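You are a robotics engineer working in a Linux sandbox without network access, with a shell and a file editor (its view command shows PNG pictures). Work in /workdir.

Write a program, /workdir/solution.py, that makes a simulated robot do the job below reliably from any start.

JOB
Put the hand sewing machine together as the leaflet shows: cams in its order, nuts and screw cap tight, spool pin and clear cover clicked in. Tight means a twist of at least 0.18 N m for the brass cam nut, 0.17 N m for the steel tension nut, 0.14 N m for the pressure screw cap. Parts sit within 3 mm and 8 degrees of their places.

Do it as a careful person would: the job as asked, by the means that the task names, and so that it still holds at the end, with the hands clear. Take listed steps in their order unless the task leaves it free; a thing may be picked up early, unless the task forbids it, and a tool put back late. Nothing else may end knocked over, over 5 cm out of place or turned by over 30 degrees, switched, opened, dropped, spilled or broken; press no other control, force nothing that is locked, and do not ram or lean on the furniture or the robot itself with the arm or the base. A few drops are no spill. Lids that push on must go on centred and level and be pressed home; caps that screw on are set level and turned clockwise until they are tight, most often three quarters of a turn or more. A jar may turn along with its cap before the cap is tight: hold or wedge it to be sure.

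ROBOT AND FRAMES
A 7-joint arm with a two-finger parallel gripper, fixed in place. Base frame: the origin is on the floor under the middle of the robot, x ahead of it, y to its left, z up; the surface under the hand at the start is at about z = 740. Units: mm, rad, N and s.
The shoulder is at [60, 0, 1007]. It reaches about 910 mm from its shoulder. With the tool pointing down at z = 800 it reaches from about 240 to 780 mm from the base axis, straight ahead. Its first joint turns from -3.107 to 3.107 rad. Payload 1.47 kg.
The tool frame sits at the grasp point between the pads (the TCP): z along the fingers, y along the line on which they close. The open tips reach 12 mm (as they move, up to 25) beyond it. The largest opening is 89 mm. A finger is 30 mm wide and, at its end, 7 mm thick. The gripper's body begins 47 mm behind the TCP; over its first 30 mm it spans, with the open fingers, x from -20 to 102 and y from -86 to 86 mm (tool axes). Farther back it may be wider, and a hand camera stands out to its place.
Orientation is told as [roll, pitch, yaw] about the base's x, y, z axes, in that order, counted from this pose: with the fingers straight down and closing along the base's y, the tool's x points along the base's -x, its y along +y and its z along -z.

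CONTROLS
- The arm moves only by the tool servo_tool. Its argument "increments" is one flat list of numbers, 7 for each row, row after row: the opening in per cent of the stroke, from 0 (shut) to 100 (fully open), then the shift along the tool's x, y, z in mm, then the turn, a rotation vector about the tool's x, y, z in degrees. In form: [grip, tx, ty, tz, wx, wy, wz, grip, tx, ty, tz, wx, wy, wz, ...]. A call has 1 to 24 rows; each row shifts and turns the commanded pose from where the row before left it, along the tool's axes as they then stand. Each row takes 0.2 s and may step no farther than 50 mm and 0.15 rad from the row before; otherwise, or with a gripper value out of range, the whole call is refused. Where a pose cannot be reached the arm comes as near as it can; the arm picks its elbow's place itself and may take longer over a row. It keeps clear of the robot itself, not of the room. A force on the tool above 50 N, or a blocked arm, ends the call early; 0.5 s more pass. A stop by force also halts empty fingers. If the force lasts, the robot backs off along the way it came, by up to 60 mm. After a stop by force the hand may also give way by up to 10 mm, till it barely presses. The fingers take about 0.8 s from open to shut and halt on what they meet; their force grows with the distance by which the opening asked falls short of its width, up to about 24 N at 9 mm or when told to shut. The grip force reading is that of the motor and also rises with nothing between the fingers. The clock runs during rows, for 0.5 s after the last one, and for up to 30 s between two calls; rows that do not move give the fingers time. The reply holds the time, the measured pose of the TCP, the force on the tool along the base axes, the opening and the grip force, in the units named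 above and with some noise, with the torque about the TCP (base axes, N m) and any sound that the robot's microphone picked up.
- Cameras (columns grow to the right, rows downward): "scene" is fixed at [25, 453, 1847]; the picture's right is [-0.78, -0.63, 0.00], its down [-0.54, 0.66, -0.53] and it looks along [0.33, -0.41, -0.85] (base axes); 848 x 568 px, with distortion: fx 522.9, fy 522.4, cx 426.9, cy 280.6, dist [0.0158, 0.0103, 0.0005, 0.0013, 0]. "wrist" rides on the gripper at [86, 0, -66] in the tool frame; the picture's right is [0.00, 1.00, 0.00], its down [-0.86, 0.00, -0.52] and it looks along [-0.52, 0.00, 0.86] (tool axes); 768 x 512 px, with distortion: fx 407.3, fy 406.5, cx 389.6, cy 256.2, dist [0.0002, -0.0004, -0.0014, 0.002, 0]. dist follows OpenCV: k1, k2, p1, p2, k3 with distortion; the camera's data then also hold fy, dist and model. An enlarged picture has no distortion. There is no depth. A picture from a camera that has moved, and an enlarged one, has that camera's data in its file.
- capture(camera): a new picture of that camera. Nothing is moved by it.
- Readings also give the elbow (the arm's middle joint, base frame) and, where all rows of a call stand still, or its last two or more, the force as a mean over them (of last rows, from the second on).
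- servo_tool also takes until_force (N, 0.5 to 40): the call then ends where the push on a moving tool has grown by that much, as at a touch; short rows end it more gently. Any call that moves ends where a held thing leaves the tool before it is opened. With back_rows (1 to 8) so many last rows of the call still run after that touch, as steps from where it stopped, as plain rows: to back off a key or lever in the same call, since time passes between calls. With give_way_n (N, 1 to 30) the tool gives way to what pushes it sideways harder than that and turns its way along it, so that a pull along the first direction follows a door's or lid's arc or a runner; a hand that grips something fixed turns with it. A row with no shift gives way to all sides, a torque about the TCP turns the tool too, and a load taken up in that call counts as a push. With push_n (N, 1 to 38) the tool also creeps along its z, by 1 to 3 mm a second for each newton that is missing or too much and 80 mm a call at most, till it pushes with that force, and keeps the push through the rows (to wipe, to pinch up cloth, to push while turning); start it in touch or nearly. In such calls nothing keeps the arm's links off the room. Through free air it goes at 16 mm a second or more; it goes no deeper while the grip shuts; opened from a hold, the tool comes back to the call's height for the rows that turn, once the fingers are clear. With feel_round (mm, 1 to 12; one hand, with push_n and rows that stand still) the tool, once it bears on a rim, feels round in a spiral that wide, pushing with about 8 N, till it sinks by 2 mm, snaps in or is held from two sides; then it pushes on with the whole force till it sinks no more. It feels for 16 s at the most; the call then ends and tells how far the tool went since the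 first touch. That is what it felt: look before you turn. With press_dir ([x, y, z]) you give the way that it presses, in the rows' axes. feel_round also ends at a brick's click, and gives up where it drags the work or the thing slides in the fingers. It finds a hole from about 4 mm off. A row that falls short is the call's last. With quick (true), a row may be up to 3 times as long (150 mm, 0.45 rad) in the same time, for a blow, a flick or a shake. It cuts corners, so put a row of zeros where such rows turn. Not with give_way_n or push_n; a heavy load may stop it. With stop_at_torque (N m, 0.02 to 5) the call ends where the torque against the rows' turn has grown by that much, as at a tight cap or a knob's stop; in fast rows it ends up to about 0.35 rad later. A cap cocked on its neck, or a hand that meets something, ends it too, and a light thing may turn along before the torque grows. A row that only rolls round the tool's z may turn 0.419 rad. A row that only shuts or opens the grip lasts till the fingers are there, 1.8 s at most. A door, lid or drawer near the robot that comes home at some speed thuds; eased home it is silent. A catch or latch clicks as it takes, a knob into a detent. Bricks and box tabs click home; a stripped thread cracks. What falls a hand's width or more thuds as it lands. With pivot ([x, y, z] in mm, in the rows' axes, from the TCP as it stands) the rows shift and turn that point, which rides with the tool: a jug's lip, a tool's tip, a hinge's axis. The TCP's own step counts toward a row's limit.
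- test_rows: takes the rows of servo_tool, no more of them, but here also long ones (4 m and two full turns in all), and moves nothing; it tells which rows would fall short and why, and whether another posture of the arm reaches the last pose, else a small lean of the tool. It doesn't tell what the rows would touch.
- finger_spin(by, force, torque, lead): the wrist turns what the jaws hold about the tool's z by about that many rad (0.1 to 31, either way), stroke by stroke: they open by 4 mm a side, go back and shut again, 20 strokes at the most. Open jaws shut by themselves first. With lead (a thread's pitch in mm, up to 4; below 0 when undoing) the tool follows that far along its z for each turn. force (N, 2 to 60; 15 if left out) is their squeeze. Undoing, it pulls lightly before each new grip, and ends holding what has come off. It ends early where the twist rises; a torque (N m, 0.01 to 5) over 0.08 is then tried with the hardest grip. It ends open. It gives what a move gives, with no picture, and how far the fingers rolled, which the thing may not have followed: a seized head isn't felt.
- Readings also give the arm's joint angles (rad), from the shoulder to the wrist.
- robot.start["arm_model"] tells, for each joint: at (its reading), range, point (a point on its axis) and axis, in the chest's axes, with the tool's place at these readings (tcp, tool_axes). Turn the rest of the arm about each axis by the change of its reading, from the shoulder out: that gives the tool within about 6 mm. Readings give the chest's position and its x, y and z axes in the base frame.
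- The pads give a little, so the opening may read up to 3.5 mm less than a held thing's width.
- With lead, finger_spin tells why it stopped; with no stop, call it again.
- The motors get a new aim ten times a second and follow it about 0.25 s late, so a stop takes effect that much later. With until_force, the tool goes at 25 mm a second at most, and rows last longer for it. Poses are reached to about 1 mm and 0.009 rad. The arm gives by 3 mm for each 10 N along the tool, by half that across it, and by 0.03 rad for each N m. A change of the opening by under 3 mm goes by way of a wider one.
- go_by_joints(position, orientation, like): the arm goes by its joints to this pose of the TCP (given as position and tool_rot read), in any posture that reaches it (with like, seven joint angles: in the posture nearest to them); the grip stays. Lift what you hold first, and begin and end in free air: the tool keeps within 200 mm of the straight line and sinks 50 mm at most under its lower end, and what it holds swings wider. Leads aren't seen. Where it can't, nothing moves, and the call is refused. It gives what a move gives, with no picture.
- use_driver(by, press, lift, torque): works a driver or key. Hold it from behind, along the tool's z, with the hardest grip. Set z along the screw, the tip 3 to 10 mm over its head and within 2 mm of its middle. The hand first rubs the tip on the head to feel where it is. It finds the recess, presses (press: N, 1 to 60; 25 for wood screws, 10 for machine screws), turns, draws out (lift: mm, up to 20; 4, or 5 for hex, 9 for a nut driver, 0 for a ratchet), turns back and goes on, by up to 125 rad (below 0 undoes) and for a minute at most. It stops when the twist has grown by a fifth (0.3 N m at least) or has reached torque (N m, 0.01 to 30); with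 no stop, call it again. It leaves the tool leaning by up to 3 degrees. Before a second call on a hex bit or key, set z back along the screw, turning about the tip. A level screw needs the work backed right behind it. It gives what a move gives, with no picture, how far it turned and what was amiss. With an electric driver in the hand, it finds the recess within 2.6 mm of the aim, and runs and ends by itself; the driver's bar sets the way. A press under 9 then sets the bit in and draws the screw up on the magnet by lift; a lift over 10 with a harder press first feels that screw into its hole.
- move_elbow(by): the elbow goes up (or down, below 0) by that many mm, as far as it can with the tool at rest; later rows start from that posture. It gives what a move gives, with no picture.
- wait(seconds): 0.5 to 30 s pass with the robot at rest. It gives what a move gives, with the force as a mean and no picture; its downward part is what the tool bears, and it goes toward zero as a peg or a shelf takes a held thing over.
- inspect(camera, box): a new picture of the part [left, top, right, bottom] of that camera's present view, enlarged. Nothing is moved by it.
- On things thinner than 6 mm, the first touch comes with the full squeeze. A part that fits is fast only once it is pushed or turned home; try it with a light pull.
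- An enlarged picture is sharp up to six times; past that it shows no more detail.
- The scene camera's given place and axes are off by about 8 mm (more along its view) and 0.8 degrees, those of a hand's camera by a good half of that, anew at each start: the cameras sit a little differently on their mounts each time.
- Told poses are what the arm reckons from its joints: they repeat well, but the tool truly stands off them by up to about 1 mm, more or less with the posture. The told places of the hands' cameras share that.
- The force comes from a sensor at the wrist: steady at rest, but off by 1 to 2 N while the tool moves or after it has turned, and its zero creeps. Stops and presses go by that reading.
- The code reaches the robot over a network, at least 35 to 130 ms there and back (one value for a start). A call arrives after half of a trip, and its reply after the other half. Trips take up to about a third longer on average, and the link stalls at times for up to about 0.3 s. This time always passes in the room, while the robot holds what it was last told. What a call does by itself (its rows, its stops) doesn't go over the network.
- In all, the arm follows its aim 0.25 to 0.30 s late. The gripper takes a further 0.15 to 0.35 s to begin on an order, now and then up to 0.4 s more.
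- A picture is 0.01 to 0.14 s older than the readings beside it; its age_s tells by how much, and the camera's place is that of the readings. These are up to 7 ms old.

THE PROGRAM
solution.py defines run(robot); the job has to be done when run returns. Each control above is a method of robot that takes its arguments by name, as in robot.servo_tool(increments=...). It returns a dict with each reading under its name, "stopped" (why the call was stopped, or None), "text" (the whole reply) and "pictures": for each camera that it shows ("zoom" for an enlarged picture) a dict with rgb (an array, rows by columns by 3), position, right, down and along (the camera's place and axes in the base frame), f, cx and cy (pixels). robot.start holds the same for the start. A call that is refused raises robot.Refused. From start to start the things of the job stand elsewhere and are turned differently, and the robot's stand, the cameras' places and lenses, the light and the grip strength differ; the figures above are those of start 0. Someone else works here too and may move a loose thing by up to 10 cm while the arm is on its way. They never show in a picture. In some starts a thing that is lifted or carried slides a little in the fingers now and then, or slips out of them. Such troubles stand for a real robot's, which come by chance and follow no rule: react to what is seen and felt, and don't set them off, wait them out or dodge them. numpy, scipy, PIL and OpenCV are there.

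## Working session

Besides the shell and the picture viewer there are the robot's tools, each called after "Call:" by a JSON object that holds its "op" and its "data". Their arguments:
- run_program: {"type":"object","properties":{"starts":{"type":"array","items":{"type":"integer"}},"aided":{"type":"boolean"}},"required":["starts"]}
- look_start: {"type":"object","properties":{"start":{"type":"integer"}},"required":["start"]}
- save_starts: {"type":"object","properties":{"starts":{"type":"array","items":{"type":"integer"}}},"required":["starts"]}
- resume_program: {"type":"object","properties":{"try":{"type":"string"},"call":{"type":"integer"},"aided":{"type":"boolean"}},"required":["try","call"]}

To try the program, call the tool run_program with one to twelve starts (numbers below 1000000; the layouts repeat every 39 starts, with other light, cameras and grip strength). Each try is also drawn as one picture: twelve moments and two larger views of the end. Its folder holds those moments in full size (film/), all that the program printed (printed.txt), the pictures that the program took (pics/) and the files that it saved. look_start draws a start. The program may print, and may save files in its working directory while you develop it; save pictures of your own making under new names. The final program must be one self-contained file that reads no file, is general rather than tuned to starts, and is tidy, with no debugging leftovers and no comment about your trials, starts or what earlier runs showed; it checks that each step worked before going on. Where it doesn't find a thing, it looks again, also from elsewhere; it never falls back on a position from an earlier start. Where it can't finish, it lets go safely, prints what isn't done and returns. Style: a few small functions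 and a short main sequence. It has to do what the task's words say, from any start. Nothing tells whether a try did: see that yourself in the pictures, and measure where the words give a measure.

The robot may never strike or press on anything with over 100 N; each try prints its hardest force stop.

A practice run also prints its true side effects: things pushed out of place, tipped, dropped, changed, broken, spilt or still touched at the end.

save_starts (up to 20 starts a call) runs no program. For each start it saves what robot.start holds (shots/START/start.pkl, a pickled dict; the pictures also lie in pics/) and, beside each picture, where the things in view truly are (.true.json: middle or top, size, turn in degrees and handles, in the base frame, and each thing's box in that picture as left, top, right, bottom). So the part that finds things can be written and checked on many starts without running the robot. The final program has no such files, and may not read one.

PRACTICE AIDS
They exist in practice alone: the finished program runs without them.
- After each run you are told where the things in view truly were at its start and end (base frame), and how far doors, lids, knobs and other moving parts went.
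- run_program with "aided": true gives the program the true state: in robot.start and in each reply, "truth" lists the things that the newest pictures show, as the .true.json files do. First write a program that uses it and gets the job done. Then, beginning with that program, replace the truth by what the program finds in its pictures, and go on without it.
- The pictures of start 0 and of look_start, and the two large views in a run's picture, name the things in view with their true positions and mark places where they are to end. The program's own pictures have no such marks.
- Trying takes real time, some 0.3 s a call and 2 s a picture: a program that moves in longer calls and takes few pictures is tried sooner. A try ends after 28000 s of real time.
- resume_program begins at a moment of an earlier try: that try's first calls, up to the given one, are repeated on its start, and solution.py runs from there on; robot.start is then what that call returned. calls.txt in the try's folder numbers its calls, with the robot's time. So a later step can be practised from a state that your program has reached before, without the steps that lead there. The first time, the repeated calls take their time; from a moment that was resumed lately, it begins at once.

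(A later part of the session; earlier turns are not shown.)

```bash
cd /workdir && cat src/a_base.py src/b_machine.py src/c_table.py
```

```text
"""Puts the hand sewing machine together as its leaflet shows, guided by the wrist camera and by touch."""
from collections import namedtuple
from contextlib import suppress
from copy import copy
from functools import cached_property
from itertools import pairwise, product

import cv2
import numpy as np
from scipy.optimize import least_squares, linear_sum_assignment
from scipy.signal import fftconvolve
from scipy.spatial.transform import Rotation

TABLE = 740.0                       # height of the table top; the calibration refines it
TRAVEL = 1120.0                     # at this height the hand and its load pass over everything
SHOULDER = np.array([60.0, 0.0, 1007.0])
UPPER_ARM, FOREARM = 297.7, 351.2
SHORTEST, LONGEST = 150.0, 640.0    # the wrist joint works between these distances from the shoulder
LENS = np.array([86.0, 0.0, -66.0])  # the wrist camera's place in the tool frame
UP = np.array([0.0, 0.0, 1.0])
STROKE = 88.8
QUARTER = np.pi / 2
HAND = [list(product((-16, 16), (43 * side, wide * side), span)) for side in (-1, 1)  # corners of the open hand's parts
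        for wide, span in ((54, (-10, 13)), (68, (-35, -8)))] + [list(product((-25, 22), (-60, 60), (-50, -47)))]


class Failed(Exception):
    """A step did not work."""


# ---------------------------------------------------------------- geometry

def turn(angle):
    cos, sin = np.cos(angle), np.sin(angle)
    return np.array([[cos, -sin, 0], [sin, cos, 0], [0, 0, 1]])


def attitude(heading, lean=0.0):
    """Tool axes: the camera side faces `heading`, and the hand's body tips that way by `lean`."""
    cos, sin = np.cos(lean), np.sin(lean)
    return turn(heading) @ [[cos, 0, -sin], [0, -1, 0], [-sin, 0, -cos]]


def azimuth(point):
    return np.arctan2(point[..., 1] - SHOULDER[1], point[..., 0] - SHOULDER[0])


def wrap(angle, period=2 * np.pi):
    return (angle + period / 2) % period - period / 2


def unit(vector):
    return vector / (np.linalg.norm(vector, axis=-1, keepdims=True) + 1e-12)


def grid(xs, ys, z):
    x, y = np.meshgrid(xs, ys)
    return np.stack([x, y, np.full(x.shape, float(z))], -1)


class Frame(namedtuple('Frame', 'origin axes')):
    """A right-handed frame within the base frame."""

    def out(self, *point):
        return self.origin + np.asarray(point if len(point) == 3 else point[0], float) @ self.axes.T

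    def into(self, point):
        return (np.asarray(point, float) - self.origin) @ self.axes

    def chain(self, inner):
        return Frame(self.out(inner.origin), self.axes @ inner.axes)

    def relate(self, other):
        return Frame(self.into(other.origin), self.axes.T @ other.axes)

    def moved(self, shift):
        return Frame(self.origin + shift, self.axes)

    def nudged(self, shift, spin):
        return self.chain(Frame(shift, Rotation.from_rotvec(spin).as_matrix()))

    @property
    def yaw(self):
        along = self.axes[:, 0 if self.upright else 2]
        return np.arctan2(along[1], along[0])

    @property
    def upright(self):
        return abs(self.axes[2, 2]) > 0.7


class Block(namedtuple('Block', 'frame half_x half_y height rounding', defaults=[0.0])):
    """An obstacle: a box or, with rounding, a cylinder round the origin of its frame, with no room under it."""

    def distance(self, points):
        """How far the points lie outside; below zero inside."""
        q = self.frame.into(points)
        x, y, z = np.abs(q[..., 0]) - self.half_x, np.abs(q[..., 1]) - self.half_y, q[..., 2] - self.height
        flat = np.hypot(np.maximum(x, 0), np.maximum(y, 0)) + np.minimum(np.maximum(x, y), 0) - self.rounding
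        return np.hypot(np.maximum(flat, 0), np.maximum(z, 0)) + np.minimum(np.maximum(flat, z), 0)

    def corners(self):
        half = np.array([self.half_x + self.rounding, self.half_y + self.rounding, self.height])
        return self.frame.out(half * list(product((-1, 1), (-1, 1), (-1, 1))))


def box(frame, x0, x1, y0, y1, height):
    return Block(Frame(frame.out((x0 + x1) / 2, (y0 + y1) / 2, height / 2), frame.axes), (x1 - x0) / 2, (y1 - y0) / 2, height / 2)


def skeleton(point, heading, lean):
    """The wrist joint and the forearm's direction for tool poses, and the joint angles that roughly give them."""
    along = attitude(heading, lean)[:, 2]
    flange = np.asarray(point, float) - 246.8 * along
    side, outward = azimuth(flange), unit((flange - SHOULDER) * [1, 1, 0])
    wrist = flange - 76 * unit(outward - np.multiply.outer(outward @ along, along))
    span = np.linalg.norm(wrist - SHOULDER, axis=-1)
    rise, bend = np.arccos(np.clip([(UPPER_ARM ** 2 + span ** 2 - FOREARM ** 2) / (2 * UPPER_ARM * span),
                                    (span ** 2 - UPPER_ARM ** 2 - FOREARM ** 2) / (2 * UPPER_ARM * FOREARM)], -1, 1))
    tilt = np.arctan2(((wrist - SHOULDER) * outward).sum(-1), wrist[..., 2] - SHOULDER[2]) - rise
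    slope = tilt + bend + 0.22
    forearm = np.sin(slope)[..., None] * outward + np.multiply.outer(np.cos(slope), UP)
    return wrist, forearm, [side, tilt - 0.18, 0.0, bend + 0.4, 0.0, np.pi + lean * np.cos(heading - side) - slope, side - heading]


def within_reach(point, heading, lean):
    """The point, drawn in towards the robot as far as the arm needs."""
    point = np.array(point, float)
    for _ in range(60):
        if np.linalg.norm(skeleton(point, heading, lean)[0] - SHOULDER) > LONGEST - 4:
            point[:2] -= 6 * unit(point[:2] - SHOULDER[:2])
    return point


def column(point, heading, lean):
    """The poses that lead from a point up to travelling height."""
    levels = [*np.arange(point[2] + 40, TRAVEL, 40), max(TRAVEL, point[2])]
    return [(within_reach([*point[:2], z], heading, lean), heading, lean) for z in levels]


def bearing(axes, near):
    """Heading and lean of tool axes; the heading within half a turn of `near`."""
    return near + wrap(np.arctan2(axes[0, 1], -axes[1, 1]) - near), np.arctan2(-axes[2, 0], -axes[2, 2])


# ---------------------------------------------------------------- pictures
# An outline is an array of edge elements, each a pair of near points.

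class View:
    """One picture, the tool's frame when it was taken, and the camera's frame, which follows from its mount."""

    def __init__(self, picture, tool, mount):
        self.rgb, self.tool, self.eye = np.asarray(picture['rgb']), tool, tool.chain(mount)
        self.colours = self.rgb.astype(np.float32)
        self.focal = np.array([picture['f'], picture.get('fy', picture['f'])])
        self.centre = np.array([picture['cx'], picture['cy']])
        self.dist = np.array(picture.get('dist', np.zeros(5)), float)

    def pixel(self, points):
        q = self.eye.into(points)
        x, y = np.moveaxis(np.clip(q[..., :2] / np.maximum(q[..., 2:], 1), -3, 3), -1, 0)
        k1, k2, p1, p2, _ = self.dist
        r = x * x + y * y
        gain = 1 + k1 * r + k2 * r * r + 2 * p1 * y + 2 * p2 * x
        return np.stack([x * gain + p2 * r, y * gain + p1 * r], -1) * self.focal + self.centre

    def rays(self, pixels):
        lens = np.array([[self.focal[0], 0, self.centre[0]], [0, self.focal[1], self.centre[1]], [0, 0, 1]])
        flat = cv2.undistortPoints(np.asarray(pixels, float).reshape(-1, 1, 2), lens, self.dist)[:, 0]
        return np.c_[flat, np.ones(len(flat))] @ self.eye.axes.T

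    def sample(self, points):
        """Colours at a two-dimensional array of points; NaN outside the picture."""
        where = self.pixel(points).astype(np.float32)
        return cv2.remap(self.colours, where[..., 0], where[..., 1], cv2.INTER_LINEAR,
                         borderMode=cv2.BORDER_CONSTANT, borderValue=(np.nan,) * 3)

    def without(self, blocks):
        """A copy in which these blocks and the open hand are blanked out."""
        view = copy(self)
        view.colours = self.colours.copy()
        for corners in [block.corners() for block in blocks] + [self.tool.out(corners) for corners in HAND]:
            corners = corners[self.eye.into(corners)[:, 2] > 10]
            if len(corners) > 2:
                cv2.fillConvexPoly(view.colours, cv2.convexHull(self.pixel(corners).astype(np.int32)), (np.nan,) * 3)
        return view

    def trace(self, edges, reach):
        """The picture's edge within `reach` mm across each edge element.

        Returns the pixels found, the normals, and weights that turn pixels into mm (0 where no edge shows)."""
        ends = self.pixel(edges)
        normals = unit((ends[:, 1] - ends[:, 0]) @ [[0, 1], [-1, 0]])
        scale = self.focal[0] / self.eye.into(edges[:, 0])[:, 2].mean()
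        steps = np.arange(-int(reach * scale) - 3, int(reach * scale) + 3.1, 0.5)
        where = (ends[:, :1] + normals[:, None] * steps[:, None]).astype(np.float32)
        profile = cv2.remap(self.soft, where[..., 0], where[..., 1], cv2.INTER_CUBIC, borderMode=cv2.BORDER_REPLICATE)
        slope = np.linalg.norm(profile[:, 2:] - profile[:, :-2], axis=2)
        crest = (slope[:, 1:-1] >= slope[:, 2:]) & (slope[:, 1:-1] >= slope[:, :-2])
        liking = np.sqrt(slope[:, 1:-1]) * np.exp(-0.5 * (steps[2:-2] / (reach * scale)) ** 2) * crest
        best = liking.argmax(1)
        before, at, after = (slope[np.arange(len(best)), best + k] for k in range(3))
        shift = steps[best + 2] + np.clip(0.25 * (before - after) / np.minimum(before - 2 * at + after, -1e-6), -1, 1)
        shown = (at > self.grain) & (liking.max(1) > 0) & self.holds(ends[:, 0])
        return ends[:, 0] + normals * shift[:, None], normals, shown / scale

    def holds(self, pixels, margin=4):
        return ((pixels > margin) & (pixels < np.array(self.rgb.shape[1::-1]) - margin)).all(-1)

    @cached_property
    def soft(self):
        return cv2.GaussianBlur(np.sqrt(self.rgb.astype(np.float32)) * 16, (0, 0), 1.2)

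    @cached_property
    def grain(self):
        """The slope that an edge must have to stand out from the picture's noise."""
        return 1.0 + 3 * np.median(np.linalg.norm(np.diff(self.soft[::8], axis=1), axis=2))


def misfit(view, edges, traced):
    """How far, in mm, the edge elements lie from the traced edges."""
    pixels, normals, weights = traced
    return ((view.pixel(edges[:, 0]) - pixels) * normals).sum(1) * weights


def line(start, end, count=10):
    points = np.linspace(start, end, count)
    return np.stack([points, points + 0.1 * unit(points[-1] - points[0])], 1)


def rim(radius, z, lobes=0):
    count = int(20 + 3.3 * radius + 2 * lobes)
    angle = 2 * np.pi * (np.arange(count)[:, None] + [0.5, 0.51]) / count
    radius = radius + (1.35 * np.cos(lobes * angle) if lobes else 0)
    return np.stack([radius * np.cos(angle), radius * np.sin(angle), np.full(angle.shape, z)], -1)


def square(half, z):
    side = line([half, -0.85 * half, z], [half, 0.85 * half, z], int(8 + 0.7 * half))
    return np.concatenate([side @ turn(k * QUARTER) for k in range(4)])


# ---------------------------------------------------------------- the arm

class Arm:
    """Keeps track of the commanded pose (point, heading, lean) and turns goals into servo rows."""

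    def __init__(self, robot):
        self.robot, self.opening, self.heard = robot, STROKE, ''
        self.take(robot.start)
        self.resync()
        camera = robot.start['pictures']['wrist']
        axes = Rotation.from_matrix(np.transpose([camera['right'], camera['down'], camera['along']])).as_matrix()
        self.mount = Frame(self.tool.into(camera['position']), self.tool.axes.T @ axes)

    def take(self, reply):
        self.reply = reply
        axes = Rotation.from_euler('xyz', reply['tool_rot']).as_matrix() @ np.diag([-1.0, 1.0, -1.0])
        self.tool = Frame(np.array(reply['position'], float), axes)
        self.width = reply['gripper_width']
        self.heard += ''.join(row for row in reply['text'].splitlines() if row.startswith('heard'))
        return reply

    def resync(self):
        self.point, self.axes = self.tool
        self.heading, self.lean = bearing(self.axes, azimuth(self.point) - self.reply['joint angles'][6])

    def servo(self, rows, **options):
        """Rows of shift and turn at the present opening; True if the robot ended them early."""
        grip = float(np.clip(self.opening / STROKE * 100, 0, 100))
        for first in range(0, len(rows), 24):
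            numbers = [float(v) for row in rows[first:first + 24] for v in (grip, *row)]
            if self.take(self.robot.servo_tool(increments=numbers, **options))['stopped']:
                return True
        return False

    def follow(self, poses, step=45.0, **options):
        """Go through (point, heading, lean) poses in straight lines; True if the last was reached."""
        last, at, axes = np.r_[self.point, self.heading, self.lean], self.point, attitude(self.heading, self.lean)
        askew = Rotation.from_matrix(self.axes.T @ axes).as_rotvec(degrees=True)
        count = int(np.ceil(np.linalg.norm(askew) / 8 - 0.01))
        rows = [[0, 0, 0, *askew / count] for _ in range(count)]
        for pose in (np.r_[tuple(p)] for p in poses):
            change = pose - last
            count = max(1, int(np.ceil(max(np.linalg.norm(change[:3]) / step, np.linalg.norm(change[3:]) / 0.135))))
            for between in np.linspace(last, pose, count + 1)[1:]:
                turned = attitude(*between[3:])
                spin = Rotation.from_matrix(axes.T @ turned).as_rotvec(degrees=True)
                rows.append([*(between[:3] - at) @ axes, *spin])
                at, axes = between[:3], turned
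            last = pose
        stopped = self.servo(rows, **options)
        on_line = stopped and "row's line" in self.reply['stopped']
        if on_line:
            way = unit(at - self.point)
            at = self.point + way * ((self.tool.origin - self.point) @ way)
        if on_line or not (stopped or 'out of reach' in self.reply['text']):
            self.point, self.axes, self.heading, self.lean = at, axes, last[3], last[4]
            return not stopped
        self.resync()
        return False

    def move(self, point, heading=None, lean=None, **options):
        heading = self.heading if heading is None else heading
        return self.follow([(point, heading, self.lean if lean is None else lean)], **options)

    def swing(self, point, heading, lean):
        """Go in an arc round the robot to a pose high up; True if it was reached. The arc keeps under the wall shelf."""
        ends = [[azimuth(at), np.linalg.norm((at - SHOULDER)[:2]), at[2], *angles]
                for at, *angles in ((self.point, self.heading, self.lean), (point, heading, lean))]
        ways = np.linspace(*ends, int(abs(ends[1][0] - ends[0][0]) / 0.25) + 2)[1:]
        return self.follow([(within_reach(np.r_[SHOULDER[:2], z] + turn(side) @ [radius, 0, 0], *angles), *angles)
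                            for side, radius, z, *angles in ways])

    def unfold(self):
        """Open the hand, draw it in, and take the posture with the elbow up and the wrist in the middle of its range."""
        side = float(np.clip(azimuth(self.point), -0.3, 1.0))
        point, self.opening = np.r_[SHOULDER[:2], TRAVEL + 40] + turn(side) @ [300, 0, 0], STROKE
        self.swing(point, side, 0.0)
        with suppress(self.robot.Refused):
            self.take(self.robot.go_by_joints(position=point.tolist(), orientation=[0.0, 0.0, float(wrap(side - np.pi))],
                                              like=[float(angle) for angle in skeleton(point, side, 0.0)[2]]))
        self.resync()

    def rise(self):
        if self.point[2] < TRAVEL - 1 or abs(self.opening - self.width) > 4:
            self.follow(column(self.point, self.heading, self.lean))

    def travel(self, point, heading, lean):
        """Up, across and down to a pose; True if it was reached."""
        poses = [*column(point, heading, lean)[::-1], (within_reach(point, heading, lean), heading, lean)]
        self.rise()
        return self.swing(*poses[0]) and self.follow(poses[1:])

    def steer(self, point, heading, lean, **options):
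        """A short move that makes up for what the arm falls short of its aim; True if it got there."""
        arrived = self.move(point, heading, lean, step=20, **options)
        for _ in range(2):
            if arrived and 0.6 < np.linalg.norm((point - self.tool.origin)[:2]) < 4:
                self.move(self.point + point - self.tool.origin)
        return arrived

    def advance(self, shift, force):
        """Go slowly in a straight line until something is touched."""
        self.move(self.point + shift, step=4, until_force=force)

    def press(self, direction, force, **options):
        """Push with a steady force."""
        self.servo([np.zeros(6)] * 3, push_n=force, press_dir=(direction @ self.axes).tolist(), **options)
        self.resync()

    def grip(self, opening):
        self.opening = opening
        self.servo([np.zeros(6)])

    def roll(self, heading, step, **options):
        """Turn the upright hand about its own axis; True if it got all the way."""
        count = max(1, int(np.ceil(abs(heading - self.heading) / step)))
        if self.servo([[0, 0, 0, 0, 0, np.degrees(self.heading - heading) / count]] * count, **options):
            self.resync()
            return False
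        self.axes, self.heading = self.axes @ turn(self.heading - heading), heading
        return True

    def look_at(self, point, size):
        """An enlarged picture of what lies within `size` mm of a point."""
        wide = View(self.robot.start['pictures']['wrist'], self.tool, self.mount)
        whole = np.array(wide.rgb.shape[1::-1])
        half = whole * np.clip(size * wide.focal[0] / np.linalg.norm(point - wide.eye.origin) / whole[1], 1 / 12, 0.45)
        middle = np.clip(wide.pixel(point), half, whole - half)
        reply = self.robot.inspect(camera='wrist', box=[int(v) for v in (*(middle - half), *(middle + half))])
        return View(reply['pictures']['zoom'], self.tool, self.mount)

    def place_eye(self, eye, heading, lean):
        """Bring the camera to rest at `eye`, or as near to it as the arm reaches."""
        self.swing(eye - attitude(heading, lean) @ LENS, heading, lean)
        self.take(self.robot.wait(seconds=0.5))

    def look_from(self, eye, heading, lean):
        self.place_eye(eye, heading, lean)
        return View(self.robot.capture(camera='wrist')['pictures']['wrist'], self.tool, self.mount)


# ---------------------------------------------------------------- the machine
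# Its frame: origin on the table under the middle of the bed, x towards the hand wheel, y to the back.

BED = 60.5
PITCH = 13.177
MARKS = grid((np.arange(24) - 11.5) * PITCH, [-66.03, 66.03], BED).reshape(-1, 3)  # the gold diamonds on the bed
STUD, TENSION, PIN_HOLE, SHAFT = -68.4, -8.4, 53.6, 120.6
WELL = (-132.4, -4.0)
TIGHT = 0.22                        # N m, more than any nut needs
FINGERS = np.concatenate([line(np.multiply(a, [1, side, 1]), np.multiply(b, [1, side, 1])) for side in (-1, 1) for a, b in (
    ([14.3, 47.7, 11], [14.3, 50.2, 11]), ([9, 44.45, 10.5], [-8, 44.45, 10.5]), ([14.5, 52.5, 7], [14.5, 52.65, -5]))])


def goldness(colours):
    return np.nan_to_num(np.minimum(colours[..., 0], colours[..., 1]) - colours[..., 2])


def peaks(score, floor, spacing):
    """Rows and columns of the local maxima above `floor`, best first."""
    tops = (score >= cv2.dilate(score, np.ones((spacing, spacing), np.uint8))) & (score > floor)
    rows, columns = np.nonzero(tops)
    order = np.argsort(-score[rows, columns])
    return rows[order], columns[order]


def find_marks(view):
    """The machine's frame as one picture shows it, and how many of the diamonds agree."""
    points = grid(np.arange(0, 860), np.arange(-500, 760), TABLE + BED)
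    colours = view.sample(points)
    gold = cv2.GaussianBlur(goldness(colours), (0, 0), 1.8)
    xx, yy, xy = (cv2.Sobel(gold, -1, *order) / 4 for order in ((2, 0), (0, 2), (1, 1)))
    blobs = points[peaks(-(xx + yy) / 2 - np.hypot((xx - yy) / 2, xy), 0.5, 7)][:400, :2]
    grey = np.nan_to_num(colours.mean(-1), nan=255).astype(np.uint8)
    dark = cv2.medianBlur(grey[::2, ::2], 25).T < 0.7 * np.median(view.rgb)
    best = (0, 0.0, np.zeros(2))
    for yaw in np.radians(np.arange(0, 180)):
        votes = (blobs[:, None] - (MARKS @ turn(yaw).T)[:, :2]).reshape(-1, 2)
        count = np.histogram2d(*votes.T, dark.shape, [[0, 860], [-500, 760]])[0]
        count = cv2.blur(count, (3, 3)) * dark
        if count.max() > best[0]:
            best = (count.max(), yaw, np.array(np.unravel_index(count.argmax(), count.shape)) * 2 + [1, -499])
    _, yaw, middle = best
    yaw += np.pi * (np.sin(azimuth(middle) - yaw) < 0)
    x = np.r_[middle, TABLE, yaw]
    for _ in range(2):
        marks, pixels = measure_marks(view, Frame(x[:3], turn(x[3])))
        if len(marks) > 5:
            x = least_squares(lambda x: np.arcsinh(view.pixel(Frame(x[:3], turn(x[3])).out(marks)) - pixels).ravel(), x).x
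    frames = [Frame(x[:3] + turn(x[3]) @ [k * PITCH, 0, 0], turn(x[3])) for k in range(-4, 5)]
    counts = [len(measure_marks(view, frame)[0]) for frame in frames]
    return frames[int(np.argmax(counts))], max(counts)


def measure_marks(view, machine):
    """Those diamonds that show near their expected places, and their exact pixels."""
    patch = grid(np.linspace(-PITCH / 2, PITCH / 2, 27), np.linspace(-5, 5, 21), 0)
    marks, pixels = [], []
    for mark in MARKS:
        middle = mark
        for _ in range(3):
            gold = goldness(view.sample(machine.out(middle + patch)))
            gold -= (gold[:, :4].mean(1) + gold[:, -4:].mean(1))[:, None] / 2
            weight = np.maximum(gold - gold.max() / 3, 0)[..., None] + 1e-9
            middle = middle + (weight * patch).sum((0, 1)) / weight.sum()
        spread = np.sqrt((weight * patch ** 2).sum((0, 1)) / weight.sum())[:2]
        if gold.max() > 14 and np.linalg.norm(middle - mark) < 3.5 and 0.6 < spread.min() < spread.max() < 2.2:
            marks.append(mark)
            pixels.append(view.pixel(machine.out(middle)))
    return np.array(marks).reshape(-1, 3), np.array(pixels).reshape(-1, 2)


def calibrate(views, mount, machine):
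    """The camera's true mount and the machine's exact frame, fitted to the open fingers and the diamonds.

    The first three views are from above. Also tells whether the diamonds in the other views bear the fit out."""
    def unpack(x):
        fitted = mount.nudged(x[:3], x[3:6])
        for view in views:
            view.eye = view.tool.chain(fitted)
        return fitted, Frame(x[6:9], turn(x[9]))

    def misses(x):
        frame = unpack(x)[1]
        errors = [(view.pixel(frame.out(marks)) - pixels).ravel() / 0.5 for view, marks, pixels in seen]
        errors += [misfit(view, view.tool.out(FINGERS), found) / 0.2 for view, found in zip(views, traced)]
        return np.r_[np.arcsinh(np.concatenate(errors)), x[:3] / 2, x[3:6] / 0.004, (x[8] - TABLE) * 3]

    x = np.r_[np.zeros(6), machine.origin, machine.yaw]
    seen = [(view, *measure_marks(view, find_marks(view)[0])) for view in views[:3]]
    needed = max(1.5 * sum(len(marks) for _, marks, _ in seen), 100)
    for reach in (0, 4, 2, 1):
        traced = [view.trace(view.tool.out(FINGERS), reach) for view in views if reach]
        x = least_squares(misses, x, x_scale='jac', ftol=1e-4).x
        fitted, machine = unpack(x)
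        seen = [(view, *measure_marks(view, machine)) for view in views]
    return fitted, machine, sum(len(marks) for _, marks, _ in seen) > needed


# ---------------------------------------------------------------- the table and its trays

BENCH = (-488, 620, -229, 330)      # the table top in the machine's frame
TRAY = (90.0, 164.0)                # half a tray's width and length
TRAY_FLOOR, TRAY_RIM = 9.0, 14.5
MACHINE = [(-186, -160.4, -101, 101, BED), (-104.4, 186, -101, 101, BED), (-186, 0, -101, -32, BED), (-186, 0, 24, 101, BED),
           (-186, 0, -101, 101, 54.7), (-93, -44, -23, 23, 225), (-44, 86, -22, 22, 214), (86, 156, -35, 35, 224),
           (158, 180, -63, 63, 252), (180, 200, -68, 16, 205), (200, 250, -63, -53, 146)]
POSTS = [(STUD, 4, 237), (TENSION, 3, 262), (TENSION, 15, 225), (PIN_HOLE, 18, 225), (SHAFT, 7, 277)]


def mosaic(views, points):
    """The median colour that the views show at each point; NaN where none shows it."""
    layers = np.sort([view.sample(points) for view in views], 0)
    count = np.isfinite(layers).sum(0, keepdims=True)
    return (np.take_along_axis(layers, (count - 1) // 2, 0)[0] + np.take_along_axis(layers, count // 2, 0)[0]) / 2


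def tint(colours):
    """Logarithms of red over green, blue over green, and green."""
    red, green, blue = np.moveaxis(np.log(np.asarray(colours) + 4.0), -1, 0)
    return np.stack([red - green, blue - green, green], -1)


def find_trays(views, machine, white):
    """The frames of the two wooden trays, one at each end of the machine."""
    trays = []
    for xs in (np.arange(-500, -150, 2), np.arange(150, 620, 2)):
        points = grid(xs, np.arange(-260, 200, 2), TRAY_RIM)
        colour = tint(mosaic(views, machine.out(points))) - white
        wood = np.nan_to_num(np.clip((colour[..., 0] - colour[..., 1] - 0.45) * 5, -1, 1))
        patch, best = grid(np.arange(-130, 131, 2), np.arange(-200, 201, 2), 0), (-np.inf,)
        for yaw in np.radians(np.arange(-25, 26)):
            beyond = (np.abs(patch @ turn(yaw))[..., :2] - TRAY).max(-1)
            score = fftconvolve(wood, np.clip(-beyond, -1, 1) * (np.abs(beyond) < 10), 'same')
            best = max(best, (score.max(), yaw, score.argmax()))
        trays.append(Frame(machine.out(points.reshape(-1, 3)[best[2]] * [1, 1, 0]), machine.axes @ turn(best[1])))
    return trays
```

```bash
cd /workdir && cat src/d_parts.py src/e_bench.py
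```

```text
# ---------------------------------------------------------------- the parts

ANY_WAY = STANDING, LYING, INVERTED = 0.0, QUARTER, np.pi
FAINT = 0.06                        # the squared slope at which an edge counts half


class Kind:
    """The shape and look of a part. Its frame has the origin at the middle of its foot and z along its axis.

    section  its cross-section as radius, height, radius, height, ...
    creases  which corners of the section show as circles; `edges` are further edges
    grip     the lowest and highest level for the fingertips; `width` is its width there
    colour   its tint against the table, seen from above at the radius and level `patch`
    face     what shows best from above, where that is not its top
    rests    the ways it may lie, the usual one first; `perch` is the height of the stand that it is laid out on
    period   the turn that leaves it alike, 0 if it is round"""

    def __init__(self, name, section, creases, grip, colour, patch, rests=ANY_WAY, edges=(), face=None, width=None,
                 perch=0.0, period=0.0):
        self.name, self.grip, self.colour, self.patch, self.rests = name, grip, colour, patch, rests
        self.section, self.period, self.perch = np.reshape(section, (-1, 2)).astype(float), period, perch
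        self.radius, self.height = self.section.max(0)
        self.width = width or 2 * self.radius
        self.edges = np.concatenate([*edges, *(rim(*self.section[k]) for k in creases)])
        self.face = self.edges[self.edges[:, 0, 2] == self.height] if face is None else np.concatenate(face)
        cells = cv2.fillPoly(np.zeros((360, 120), np.uint8), [np.int32(self.section * 4 + [0.5, 4.5])], 1)
        self.solid = cv2.erode(cells, np.ones((3, 3))) * ('clear' not in name)

    def outline(self, frame, eye):
        """The edges that show from `eye` when the part is at `frame`."""
        eye, edges = frame.into(eye), [self.edges]
        for (r0, z0), (r1, z1) in pairwise(self.section):
            grazing = (r0 + (r1 - r0) / (z1 - z0) * (eye[2] - z0)) / (np.hypot(*eye[:2]) + 1e-6) if z1 > z0 + 3 else 1
            if abs(grazing) < 1 and not (self.period and r0 > 15):
                sides = [turn(np.arctan2(eye[1], eye[0]) + sign * np.arccos(grazing)) for sign in (-1, 1)]
                edges += [line(side @ [r0, 0, z0], side @ [r1, 0, z1], int((z1 - z0) / 1.5)) for side in sides]
        edges = np.concatenate(edges)
        x, y, z = (edges[:, :1] + unit(eye - edges[:, :1]) * np.geomspace(0.7, 70, 24)[:, None]).T
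        across_axis = np.maximum(abs(x), abs(y)) if self is PLATE else np.hypot(x, y)
        hidden = self.solid[np.clip(z * 4 + 4.5, 0, 359).astype(int), np.minimum(across_axis * 4 + 0.5, 119).astype(int)]
        return frame.out(edges[~hidden.any(0)])

    def middle(self, frame):
        return frame.out(0, 0, self.height / 2)

    def resting(self, place, yaw, rest):
        """The part's frame when it lies that way with its middle over a place."""
        axes = attitude(yaw, rest) * [1, -1, -1]
        return Frame(place + UP * (self.radius if rest == LYING else self.height / 2) - axes[:, 2] * self.height / 2, axes)

    def bulk(self, frame):
        """The obstacles that the part makes."""
        middle = Frame(self.middle(frame), turn(frame.yaw))
        if not frame.upright:
            return [Block(middle, self.height / 2, self.radius, self.radius)]
        return [Block(middle, 0, 0, self.height / 2, self.width / 2)] + [Block(frame, 25, 25, 6)] * (self is PLATE)


def cam(name, lobes, colour):
    return Kind(name + ' cam', [5, 0, 21, 0, 21, 8, 5, 8], (), (1.5, 4), colour, (13, 8), [STANDING],
                [rim(19.7, 8, lobes), rim(19.7, 0, lobes), square(5.27, 8)], period=QUARTER)


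def nut(name, neck, radius, colour):
    section = [3.4, 0, neck, 0, neck, 2.4, radius, 2.8, radius, 12.1, radius - 0.7, 13, 4, 13, 3.3, 12.1]
    return Kind(name, section, (0, 1, 3, 5, 6, 7), (3, 7.5), colour, (8.5, 13), face=[rim(radius - 0.4, 13), rim(3.9, 13)])


CAMS = [cam('blue', 12, (-0.34, 0.65, -0.86)), cam('green', 24, (-0.69, -0.38, -0.42)), cam('red', 16, (1.09, 0, -1.2)),
        cam('white', 8, (0.03, 0, 0.21)), cam('yellow', 4, (0.25, -1.12, -0.07))]
BRASS_NUT = nut('brass cam nut', 9.3, 13.6, (0.24, -1, -0.2))
STEEL_NUT = nut('steel tension nut', 8.2, 12.1, (0.03, 0, -0.1))
CASE = Kind('bobbin case', [0, 0, 15.7, 0, 16.7, 1.3, 16.8, 15.1, 12.1, 15.1, 10.9, 12.9, 10.9, 2, 0, 2], (1, 2, 3, 4, 5),
            (8.5, 10), (0, 0.04, -0.8), (14.5, 15))
BOBBIN = Kind('bobbin', [3.2, 0, 10.35, 0, 10.35, 0.8, 9.6, 0.8, 9.6, 9.9, 10.35, 9.9, 10.35, 10.9, 3.2, 10.9],
              (0, 1, 3, 5, 6, 7), (5.5, 7), (0.03, 0, -0.2), (7, 11), [STANDING, LYING])
PLATE = Kind('cover plate', [0, 0, 25, 0, 25, 6, 6, 6, 6, 17.3, 5.3, 18, 0, 18], (3, 5), (11, 12.5), (0.03, 0.02, -0.1),
             (16, 6), [STANDING], [square(25.1, 6), square(25.1, 0.8)], [square(25.1, 6), rim(6, 6)], 12, period=QUARTER)
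COVER = Kind('clear cover', [24, 0, 27, 0, 27, 57.6, 25.4, 60, 0, 60, 0, 58, 23, 58], (0, 1, 3, 6), (38, 46),
             (0.16, -0.3, -0.4), (15, 0), face=[rim(27, 0), rim(23.6, 0)])
DISC = Kind('tension disc', [3.4, 0, 14, 0, 14, 2.8, 4.3, 4.1, 3.4, 3.2], (0, 1, 2, 3, 4), (-2, 0.5), (0.03, 0, -0.2), (9, 3),
            [STANDING], face=[rim(14, 2), rim(4.2, 4)], perch=7)
CUP = Kind('spring cup', [4, 0, 11.9, 0, 12, 8.8, 10.8, 12.5, 8, 16.1, 4.4, 16.1, 3.4, 15.1], (0, 1, 4, 5, 6), (3, 7),
           (0.04, 0, -1.3), (8, 16), face=[rim(8, 16), rim(4.4, 16), rim(11.7, 11)])
CAP = Kind('screw cap', [4, 0, 8.5, 0, 8.5, 8, 12.2, 9.2, 12.2, 20.9, 10.5, 22.9, 0, 22.9], (0, 1, 3, 4, 5), (10, 16),
           (0.07, -0.1, 0.17), (7, 23), face=[rim(12, 22), rim(10.5, 23)])
PIN = Kind('spool pin', [0, 0, 2.3, 0, 2.5, 14.4, 4, 14.4, 4, 76.7, 2, 80.3, 0, 80.3], (1, 3, 5), (30, 62),
           (0.35, -0.41, -0.72), (10, 15), [STANDING, LYING], face=[square(13.5, 15)])
FELT = Kind('spool felt', [4.6, 0, 16.7, 0, 16.7, 4.9, 5.3, 4.9, 4.5, 4.1], (0, 1, 2, 4), (-2, 1), (1.15, 0, -1.4), (11, 5),
            [STANDING], face=[rim(16.7, 5), rim(4.5, 5)], perch=7)
SPOOL = Kind('thread spool', [4.5, 0, 15, 0, 15, 3, 14.4, 3.5, 14.4, 52.6, 15, 53, 15, 56, 5.7, 56, 4.6, 55],
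             (0, 1, 2, 5, 6, 8), (26, 44), (0.03, 0, 0.2), (10, 56), [STANDING, LYING], face=[rim(15, 56), rim(4.6, 56)])
HANDLE = Kind('crank handle', [4.3, 0, 9, 0, 10.8, 9, 11.2, 19, 11.2, 31, 10.8, 41, 9, 50, 4.3, 50], (0, 1, 6, 7), (20, 25),
              (0.45, -0.59, -0.74), (6, 11), [LYING, STANDING])
HANDLE.face = HANDLE.outline(HANDLE.resting(0, 0, LYING), 400 * UP)
KINDS = [*CAMS, CASE, BOBBIN, PLATE, BRASS_NUT, COVER, DISC, DISC, CUP, CAP, STEEL_NUT, PIN, FELT, SPOOL, HANDLE]


def edge_field(colours, blur):
    """Edge directions as complex numbers of twice their angle, of size 1 at most."""
    logs = cv2.GaussianBlur(np.log(colours + 8), (0, 0), blur)
    slope = (cv2.Sobel(logs, -1, 1, 0) + 1j * cv2.Sobel(logs, -1, 0, 1)) * np.hypot(blur, 0.8)
    field = np.nan_to_num((slope ** 2).sum(-1))
    return field / (np.abs(field) + FAINT)


def across(edges):
    """What the edge field reads on flat edge elements."""
    along = edges[..., 1, :] - edges[..., 0, :]
    return -np.exp(2j * np.arctan2(along[..., 1], along[..., 0]))


def stamp(edges, values):
    """A filter kernel, a millimetre to the cell, that averages these values along an outline."""
    where = edges[:, 0, 1::-1]
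    size = int(np.abs(where).max()) + 2
    kernel = np.zeros((2 * size + 1,) * 2, np.float32)
    for corner in product((0, 1), (0, 1)):
        cell = np.floor(where).astype(int) + corner
        np.add.at(kernel, tuple((cell + size).T), values * np.prod(1 - np.abs(where - cell), 1) / len(edges))
    return kernel


def discord(kind, colours, white):
    """How unlike a kind's own colour these colours are."""
    off = np.linalg.norm(np.nan_to_num(tint(colours) - white - kind.colour, nan=1.0) * [1, 1, 0.35], axis=-1)
    return 0.6 * off * (1 + off)


def likeness(kind, colours, white):
    """How well a kind's face and colour fit at each point of a top view, and its best turn there."""
    field, best, turns = edge_field(colours, 0.6), np.full(colours.shape[:2], -1.0), np.zeros(colours.shape[:2])
    for yaw in np.arange(0, {PIN: QUARTER, HANDLE: np.pi}.get(kind, kind.period or 0.01), QUARTER / 18):
        edges = kind.face @ turn(yaw).T
        score = sum(cv2.filter2D(part(field), -1, stamp(edges, part(across(edges))), borderType=cv2.BORDER_CONSTANT)
                    for part in (np.real, np.imag))
        turns[score > best], best = yaw, np.maximum(best, score)
    return best - cv2.filter2D(discord(kind, colours, white), -1, stamp(rim(kind.patch[0], 0), 1.0)), turns


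def locate(kind, view, expected, pivot, spread):
    """Fit a part to a close picture. It may be off `expected` by `spread`: three shifts and three turns of `pivot`.

    Returns its frame and the share of its edges that the picture bears out."""
    spread, inner = np.array(spread, float), pivot.relate(expected)
    steps = [size * np.arange(-(span // size), span // size + 1) for span, size in zip(spread, [1, 1, 1, 0.07, 0.07, 0.07])]
    shifts, best = np.array(list(product(*steps[:3]))), (-np.inf,)
    field = edge_field(view.colours, 0.35 * view.focal[0] / np.linalg.norm(expected.origin - view.eye.origin))

    def frame(x):
        return pivot.nudged(x[:3], x[3:]).chain(inner)

    for spin in product(*steps[3:]):
        edges = kind.outline(frame(np.r_[0, 0, 0, spin]), view.eye.origin)
        pixels = view.pixel(edges[:, 0] + (shifts @ pivot.axes.T)[:, None]).round().astype(int)
        seen = field[pixels[..., 1] % len(field), pixels[..., 0] % len(field[0])] * view.holds(pixels)
        tries = np.c_[shifts, np.tile(spin, (len(shifts), 1))]
        score = (seen * across(view.pixel(edges)).conj()).real.mean(1) - 0.06 * np.linalg.norm(tries / (spread + 1e-6), axis=1)
        best = max(best, (score.max(), *tries[score.argmax()]))
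    x, trust = np.array(best[1:]), np.maximum(spread / 8, [0.02, 0.02, 0.02, 1e-4, 1e-4, 1e-4])
    for reach in (1.2, 0.7, 0.5):
        edges = frame(x).into(kind.outline(frame(x), view.eye.origin))
        traced = view.trace(frame(x).out(edges), reach)
        x = least_squares(lambda x: np.r_[np.arcsinh(misfit(view, frame(x).out(edges), traced) / 0.15) / 2, x / trust],
                          x, x_scale=trust, ftol=1e-4).x
    borne_out = (np.abs(misfit(view, frame(x).out(edges), traced)) < 0.3) & (traced[2] > 0)
    return frame(x), borne_out.sum() / max(view.holds(traced[0]).sum(), len(edges) / 2)


# ---------------------------------------------------------------- the work place

LOOKOUTS = [(-370, -20, -0.45), (-150, -100, -0.1), (-200, 180, -0.55), (120, 180, -0.55), (150, -100, -0.1),
            (420, -40, -0.4), (420, 110, -0.55)]
SHEET = (0, 425, 0, 303, 4)         # the leaflet, from its lower left corner
ICONS = [(405, 265), (78, 197), (159, 197), (241, 197), (323, 198)]  # where its five cam steps show their parts
LIKELY, SURE = 0.3, 0.62            # shares of a part's edges that a picture must bear out


class Part:
    """A loose part. It has a frame while its place is known, and a hold (its frame within the tool's) while it is held."""

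    def __init__(self, kind):
        self.kind, self.frame, self.hold, self.fast = kind, None, None, False
        self.guesses = []           # frames where it may be, the likeliest first
        self.shunned = []           # headings of the hand that did not work


class Bench:
    """What is known of the machine, the trays and the parts."""

    def __init__(self, arm):
        self.arm, self.loose, self.fixed = arm, [Part(kind) for kind in KINDS], []
        arm.unfold()
        self.find_machine()
        self.sheet, self.cams = read_leaflet(arm, self.machine)
        self.study([view.without([box(self.machine, *size) for size in MACHINE] + [box(self.sheet, *SHEET)])
                    for view in self.first_views])
        self.take_stock()

    def find_machine(self):
        """Find the machine, and calibrate the camera on it."""
        arm = self.arm
        for side in (0.4, 0.9, -0.1, 0.6, 0.15):
            machine, count = find_marks(arm.look_from(np.r_[SHOULDER[:2], TABLE + 570] + turn(side) @ [400, 0, 0], side, -0.6))
            if count >= 12:
                self.machine = find_marks(arm.look_from(machine.out(0, 0, 480), machine.yaw + QUARTER, -0.65))[0]
                self.first_views = self.look_around()
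                mount, machine, sound = calibrate(self.first_views, arm.mount, self.machine)
                if sound:
                    arm.mount, self.machine = mount, machine
                    return
        raise Failed('the machine was not found')

    def look_around(self):
        """Pictures of the whole table, taken with the hand open."""
        arm, machine = self.arm, self.machine
        arm.opening = STROKE
        arm.rise()
        views = [arm.look_from(machine.out(u, 0, 485), machine.yaw + QUARTER + askew, lean)
                 for u, askew, lean in ((0, 0, -0.65), (80, -1.2, -0.55), (-100, 1.2, -0.55))]
        return views + [arm.look_from(machine.out(u, v, 490), azimuth(machine.out(u, v, 0)), lean) for u, v, lean in LOOKOUTS]

    def study(self, views):
        """Find the trays, and guess where the parts are."""
        bare = self.machine.out(grid(np.arange(-220, 220, 5), np.r_[-220:-130:5, 130:300:5], 0))
        self.white = np.nanmedian(tint(mosaic(views, bare)), (0, 1))
        self.trays = find_trays(views, self.machine, self.white)
        self.assign(sorted(self.sightings(views), key=lambda sighting: -sighting[0]))

    def on_floor(self, points):
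        """The points, set down on the table, tray or bed that lies there."""
        height = TRAY_FLOOR * sum((np.abs(tray.into(points))[..., :2] < TRAY).all(-1) for tray in self.trays)
        flat = self.machine.into(points)[..., :2]
        height = np.where((np.abs(flat) < (180, 95)).all(-1), BED - 4 * (np.abs(flat - WELL) < 22).all(-1), height)
        return points * [1, 1, 0] + np.multiply.outer(self.machine.origin[2] + height, UP)

    def floor_grid(self, step):
        return self.on_floor(self.machine.out(grid(np.arange(*BENCH[:2], step), np.arange(*BENCH[2:], step), 0)))

    def sightings(self, views):
        """The likeliest frames of each part as it is laid out, as (score, part's number, frame)."""
        points, mosaics, found = self.floor_grid(1), {}, []
        room = np.min([np.abs(Block(tray, TRAY[0] - 2, TRAY[1] - 2, 99).distance(points)) for tray in self.trays], 0)
        for number, kind in enumerate(KINDS):
            level = round((kind.patch[1] + kind.perch) / 3) * 3
            if level not in mosaics:
                mosaics[level] = mosaic(views, points + level * UP)
            score, turns = likeness(kind, mosaics[level], self.white)
            for at in list(zip(*peaks(np.where(room > kind.width / 2 - 2, score, -9), -0.2, 25)))[:8]:
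                frame = kind.resting(points[at] + kind.perch * UP, self.machine.yaw + turns[at], kind.rests[0])
                found.append((score[at], number, frame))
        return found

    def assign(self, sightings):
        """Hand the parts their guesses, headed by places of their own that together fit best."""
        sites, ranks, scores = [], {}, np.full((len(KINDS), len(sightings) + len(KINDS)), -0.2)
        for score, number, frame in sightings:
            middle = KINDS[number].middle(frame)[:2]
            site = next((k for k, other in enumerate(sites) if np.linalg.norm(middle - other) < 20), len(sites))
            sites += [middle] * (site == len(sites))
            if score > scores[number, site]:
                scores[number, site], ranks[number, site] = score, len(self.loose[number].guesses)
                self.loose[number].guesses.append(frame)
        for number, site in zip(*linear_sum_assignment(scores, maximize=True)):
            self.loose[number].guesses.insert(0, self.loose[number].guesses.pop(ranks.get((number, site), 0)))

    def take_stock(self):
        """Make sure of each part's place, and note the stands."""
        for part in sorted(self.loose, key=lambda part: azimuth(part.guesses[0].origin)):
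            part.frame = best_of(self.examine(part.kind, [frame]) for frame in part.guesses)
            if part.frame and (part.kind.perch or part.kind is PIN):
                height, radius = (15, 19) if part.kind is PIN else (part.kind.perch, 10)
                self.fixed.append(Block(Frame(self.on_floor(part.frame.origin), np.eye(3)), 0, 0, height, radius))

    def peer(self, point, size):
        """An enlarged, slanting picture of a place, from high up and from the side that is away from the machine."""
        eye = self.machine.into(point)
        eye = self.machine.out(eye[0] + np.copysign(0.45, eye[0]) * (490 - eye[2]), eye[1], 490)
        heading = (azimuth(point) + azimuth(eye)) / 2
        for _ in range(3):
            lean = np.clip(-0.4 - np.arctan2((point - eye) @ turn(heading)[:, 0], (eye - point)[2]), -0.9, 0.1)
            eye = within_reach(eye - attitude(heading, lean) @ LENS, heading, lean) + attitude(heading, lean) @ LENS
        self.arm.opening = STROKE
        self.arm.rise()
        self.arm.place_eye(eye, heading, lean)
        return self.arm.look_at(point, size)

    def examine(self, kind, frames, reach=12):
        """Look whether a part lies near one of these frames; returns the best fit and its support."""
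        middle = kind.middle(frames[0])
        if any(part.frame and np.linalg.norm((part.kind.middle(part.frame) - middle)[:2]) < 12 for part in self.loose):
            return None, 0.0
        view = self.peer(middle, reach + 8 + np.hypot(kind.radius, kind.height / 2))
        fits = [locate(kind, view, frame, Frame(kind.middle(frame), np.eye(3)),
                       (reach, reach, 0, 0, 0, kind.period / 2 if frame.upright else np.pi)) for frame in frames]
        return self.vet(kind, view, *max(fits, key=lambda fit: fit[1]))

    def vet(self, kind, view, frame, support):
        """A fit, without support if it is of a coloured part and the colour is wrong."""
        wrong = kind in (*CAMS, FELT) and discord(kind, view.sample(frame.out(rim(*kind.patch))), self.white).mean() > 0.9
        return frame, 0.0 if wrong else support

    def changes(self):
        """Places where edges show that were not there at first, the plainest first."""
        points, news = self.floor_grid(1.5), []
        for first, view in zip(self.first_views, self.look_around()):
            old, new = (np.abs(edge_field(v.sample(points + 6 * UP), 0.6)) for v in (first, view.without(self.fixed)))
            news.append(cv2.GaussianBlur(np.maximum(new - cv2.dilate(old, np.ones((3, 3))) - 0.15, 0), (0, 0), 7))
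        return points[peaks(np.sort(news, 0)[-2:].mean(0), 0.004, 25)][:6]

    def obstacles(self):
        """Everything that the hand must keep off."""
        machine = self.machine
        blocks = [box(machine, *size) for size in MACHINE] + self.fixed
        blocks += [Block(Frame(machine.out(u, 0, 0), machine.axes), 0, 0, top, radius) for u, radius, top in POSTS]
        blocks += [box(machine, -900, 900, 350, 500, 900), box(machine, 680, 800, -500, 500, 900),
                   box(self.sheet, *SHEET), Block(Frame(SHOULDER * [1, 1, 0], np.eye(3)), 0, 0, 1090, 80)]
        for tray, side in product(self.trays, (-1, 1)):
            blocks += [Block(tray.nudged([side * (TRAY[0] - 2.5), 0, 0], np.zeros(3)), 3, TRAY[1], TRAY_RIM),
                       Block(tray.nudged([0, side * (TRAY[1] - 2.5), 0], np.zeros(3)), TRAY[0], 3, TRAY_RIM)]
        return blocks + [block for part in self.loose if part.frame for block in part.kind.bulk(part.frame)]

    def floors(self):
        """The table and the trays' floors, a little sunk, since the fingertips may come close to them."""
        return [box(self.machine, *BENCH, -2)] + [Block(tray, *TRAY, TRAY_FLOOR - 2) for tray in self.trays]

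    def free_spots(self):
        """The roomiest places within easy reach to set a part down, the best first."""
        points = self.floor_grid(10)
        room = np.min([block.distance(points) for block in self.obstacles()], 0)
        room = np.minimum(room, -Block(self.machine.nudged([66, 50, 0], np.zeros(3)), 550, 270, 999).distance(points))
        awkward = np.abs(np.linalg.norm((points - SHOULDER)[..., :2], axis=-1) - 450)
        return points[peaks(np.minimum(room, 70) - 0.02 * awkward - np.maximum(awkward - 150, 0), 30, 11)][:4]


def best_of(fits):
    """The frame of the first sure fit, else of the best likely one, else None."""
    best = (None, LIKELY)
    for fit in fits:
        best = max(best, fit, key=lambda fit: fit[1])
        if best[1] > SURE:
            break
    return best[0]


def read_icons(view, sheet):
    """How badly the cams' colours fit the icons at best, the leaflet's frame there, and the cams' order."""
    colours = tint(cv2.GaussianBlur(view.sample(sheet.out(grid(np.arange(-100, 500), np.arange(0, 300), 0))), (9, 7), 0))[..., :2]
    colours = np.nan_to_num(colours - np.nanmedian(colours[:, 100:450], (0, 1)), nan=9)
    unlike = np.array([cv2.erode(np.linalg.norm(colours - kind.colour[:2], axis=2), np.ones((9, 9))) for kind in CAMS])
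    best = (np.inf,)
    for du, dv in product(range(-150, 80, 2), range(-14, 15, 2)):
        cost = np.array([unlike[:, v + dv, 100 + u + du] for u, v in ICONS])
        steps, order = linear_sum_assignment(cost)
        best = min(best, (cost[steps, order].max(), du, dv, list(order)))
    return best[0], Frame(sheet.out(*best[1:3], 0), sheet.axes), [CAMS[k] for k in best[3]]


def read_leaflet(arm, machine):
    """The frame of the leaflet, which leans behind the right tray, and the cams in its order."""
    sheet = machine.chain(Frame([238, 158, 0], Rotation.from_euler('x', 1.02).as_matrix()))
    for u, v in ((430, 20), (380, -20), (480, 40)):
        arm.look_from(machine.out(u, v, 520), machine.yaw + QUARTER, -0.9)
        error, *found = read_icons(arm.look_at(sheet.out(200, 200, 0), 190), sheet)
        if error < 0.45:
            return found
    raise Failed('the leaflet could not be read')
```

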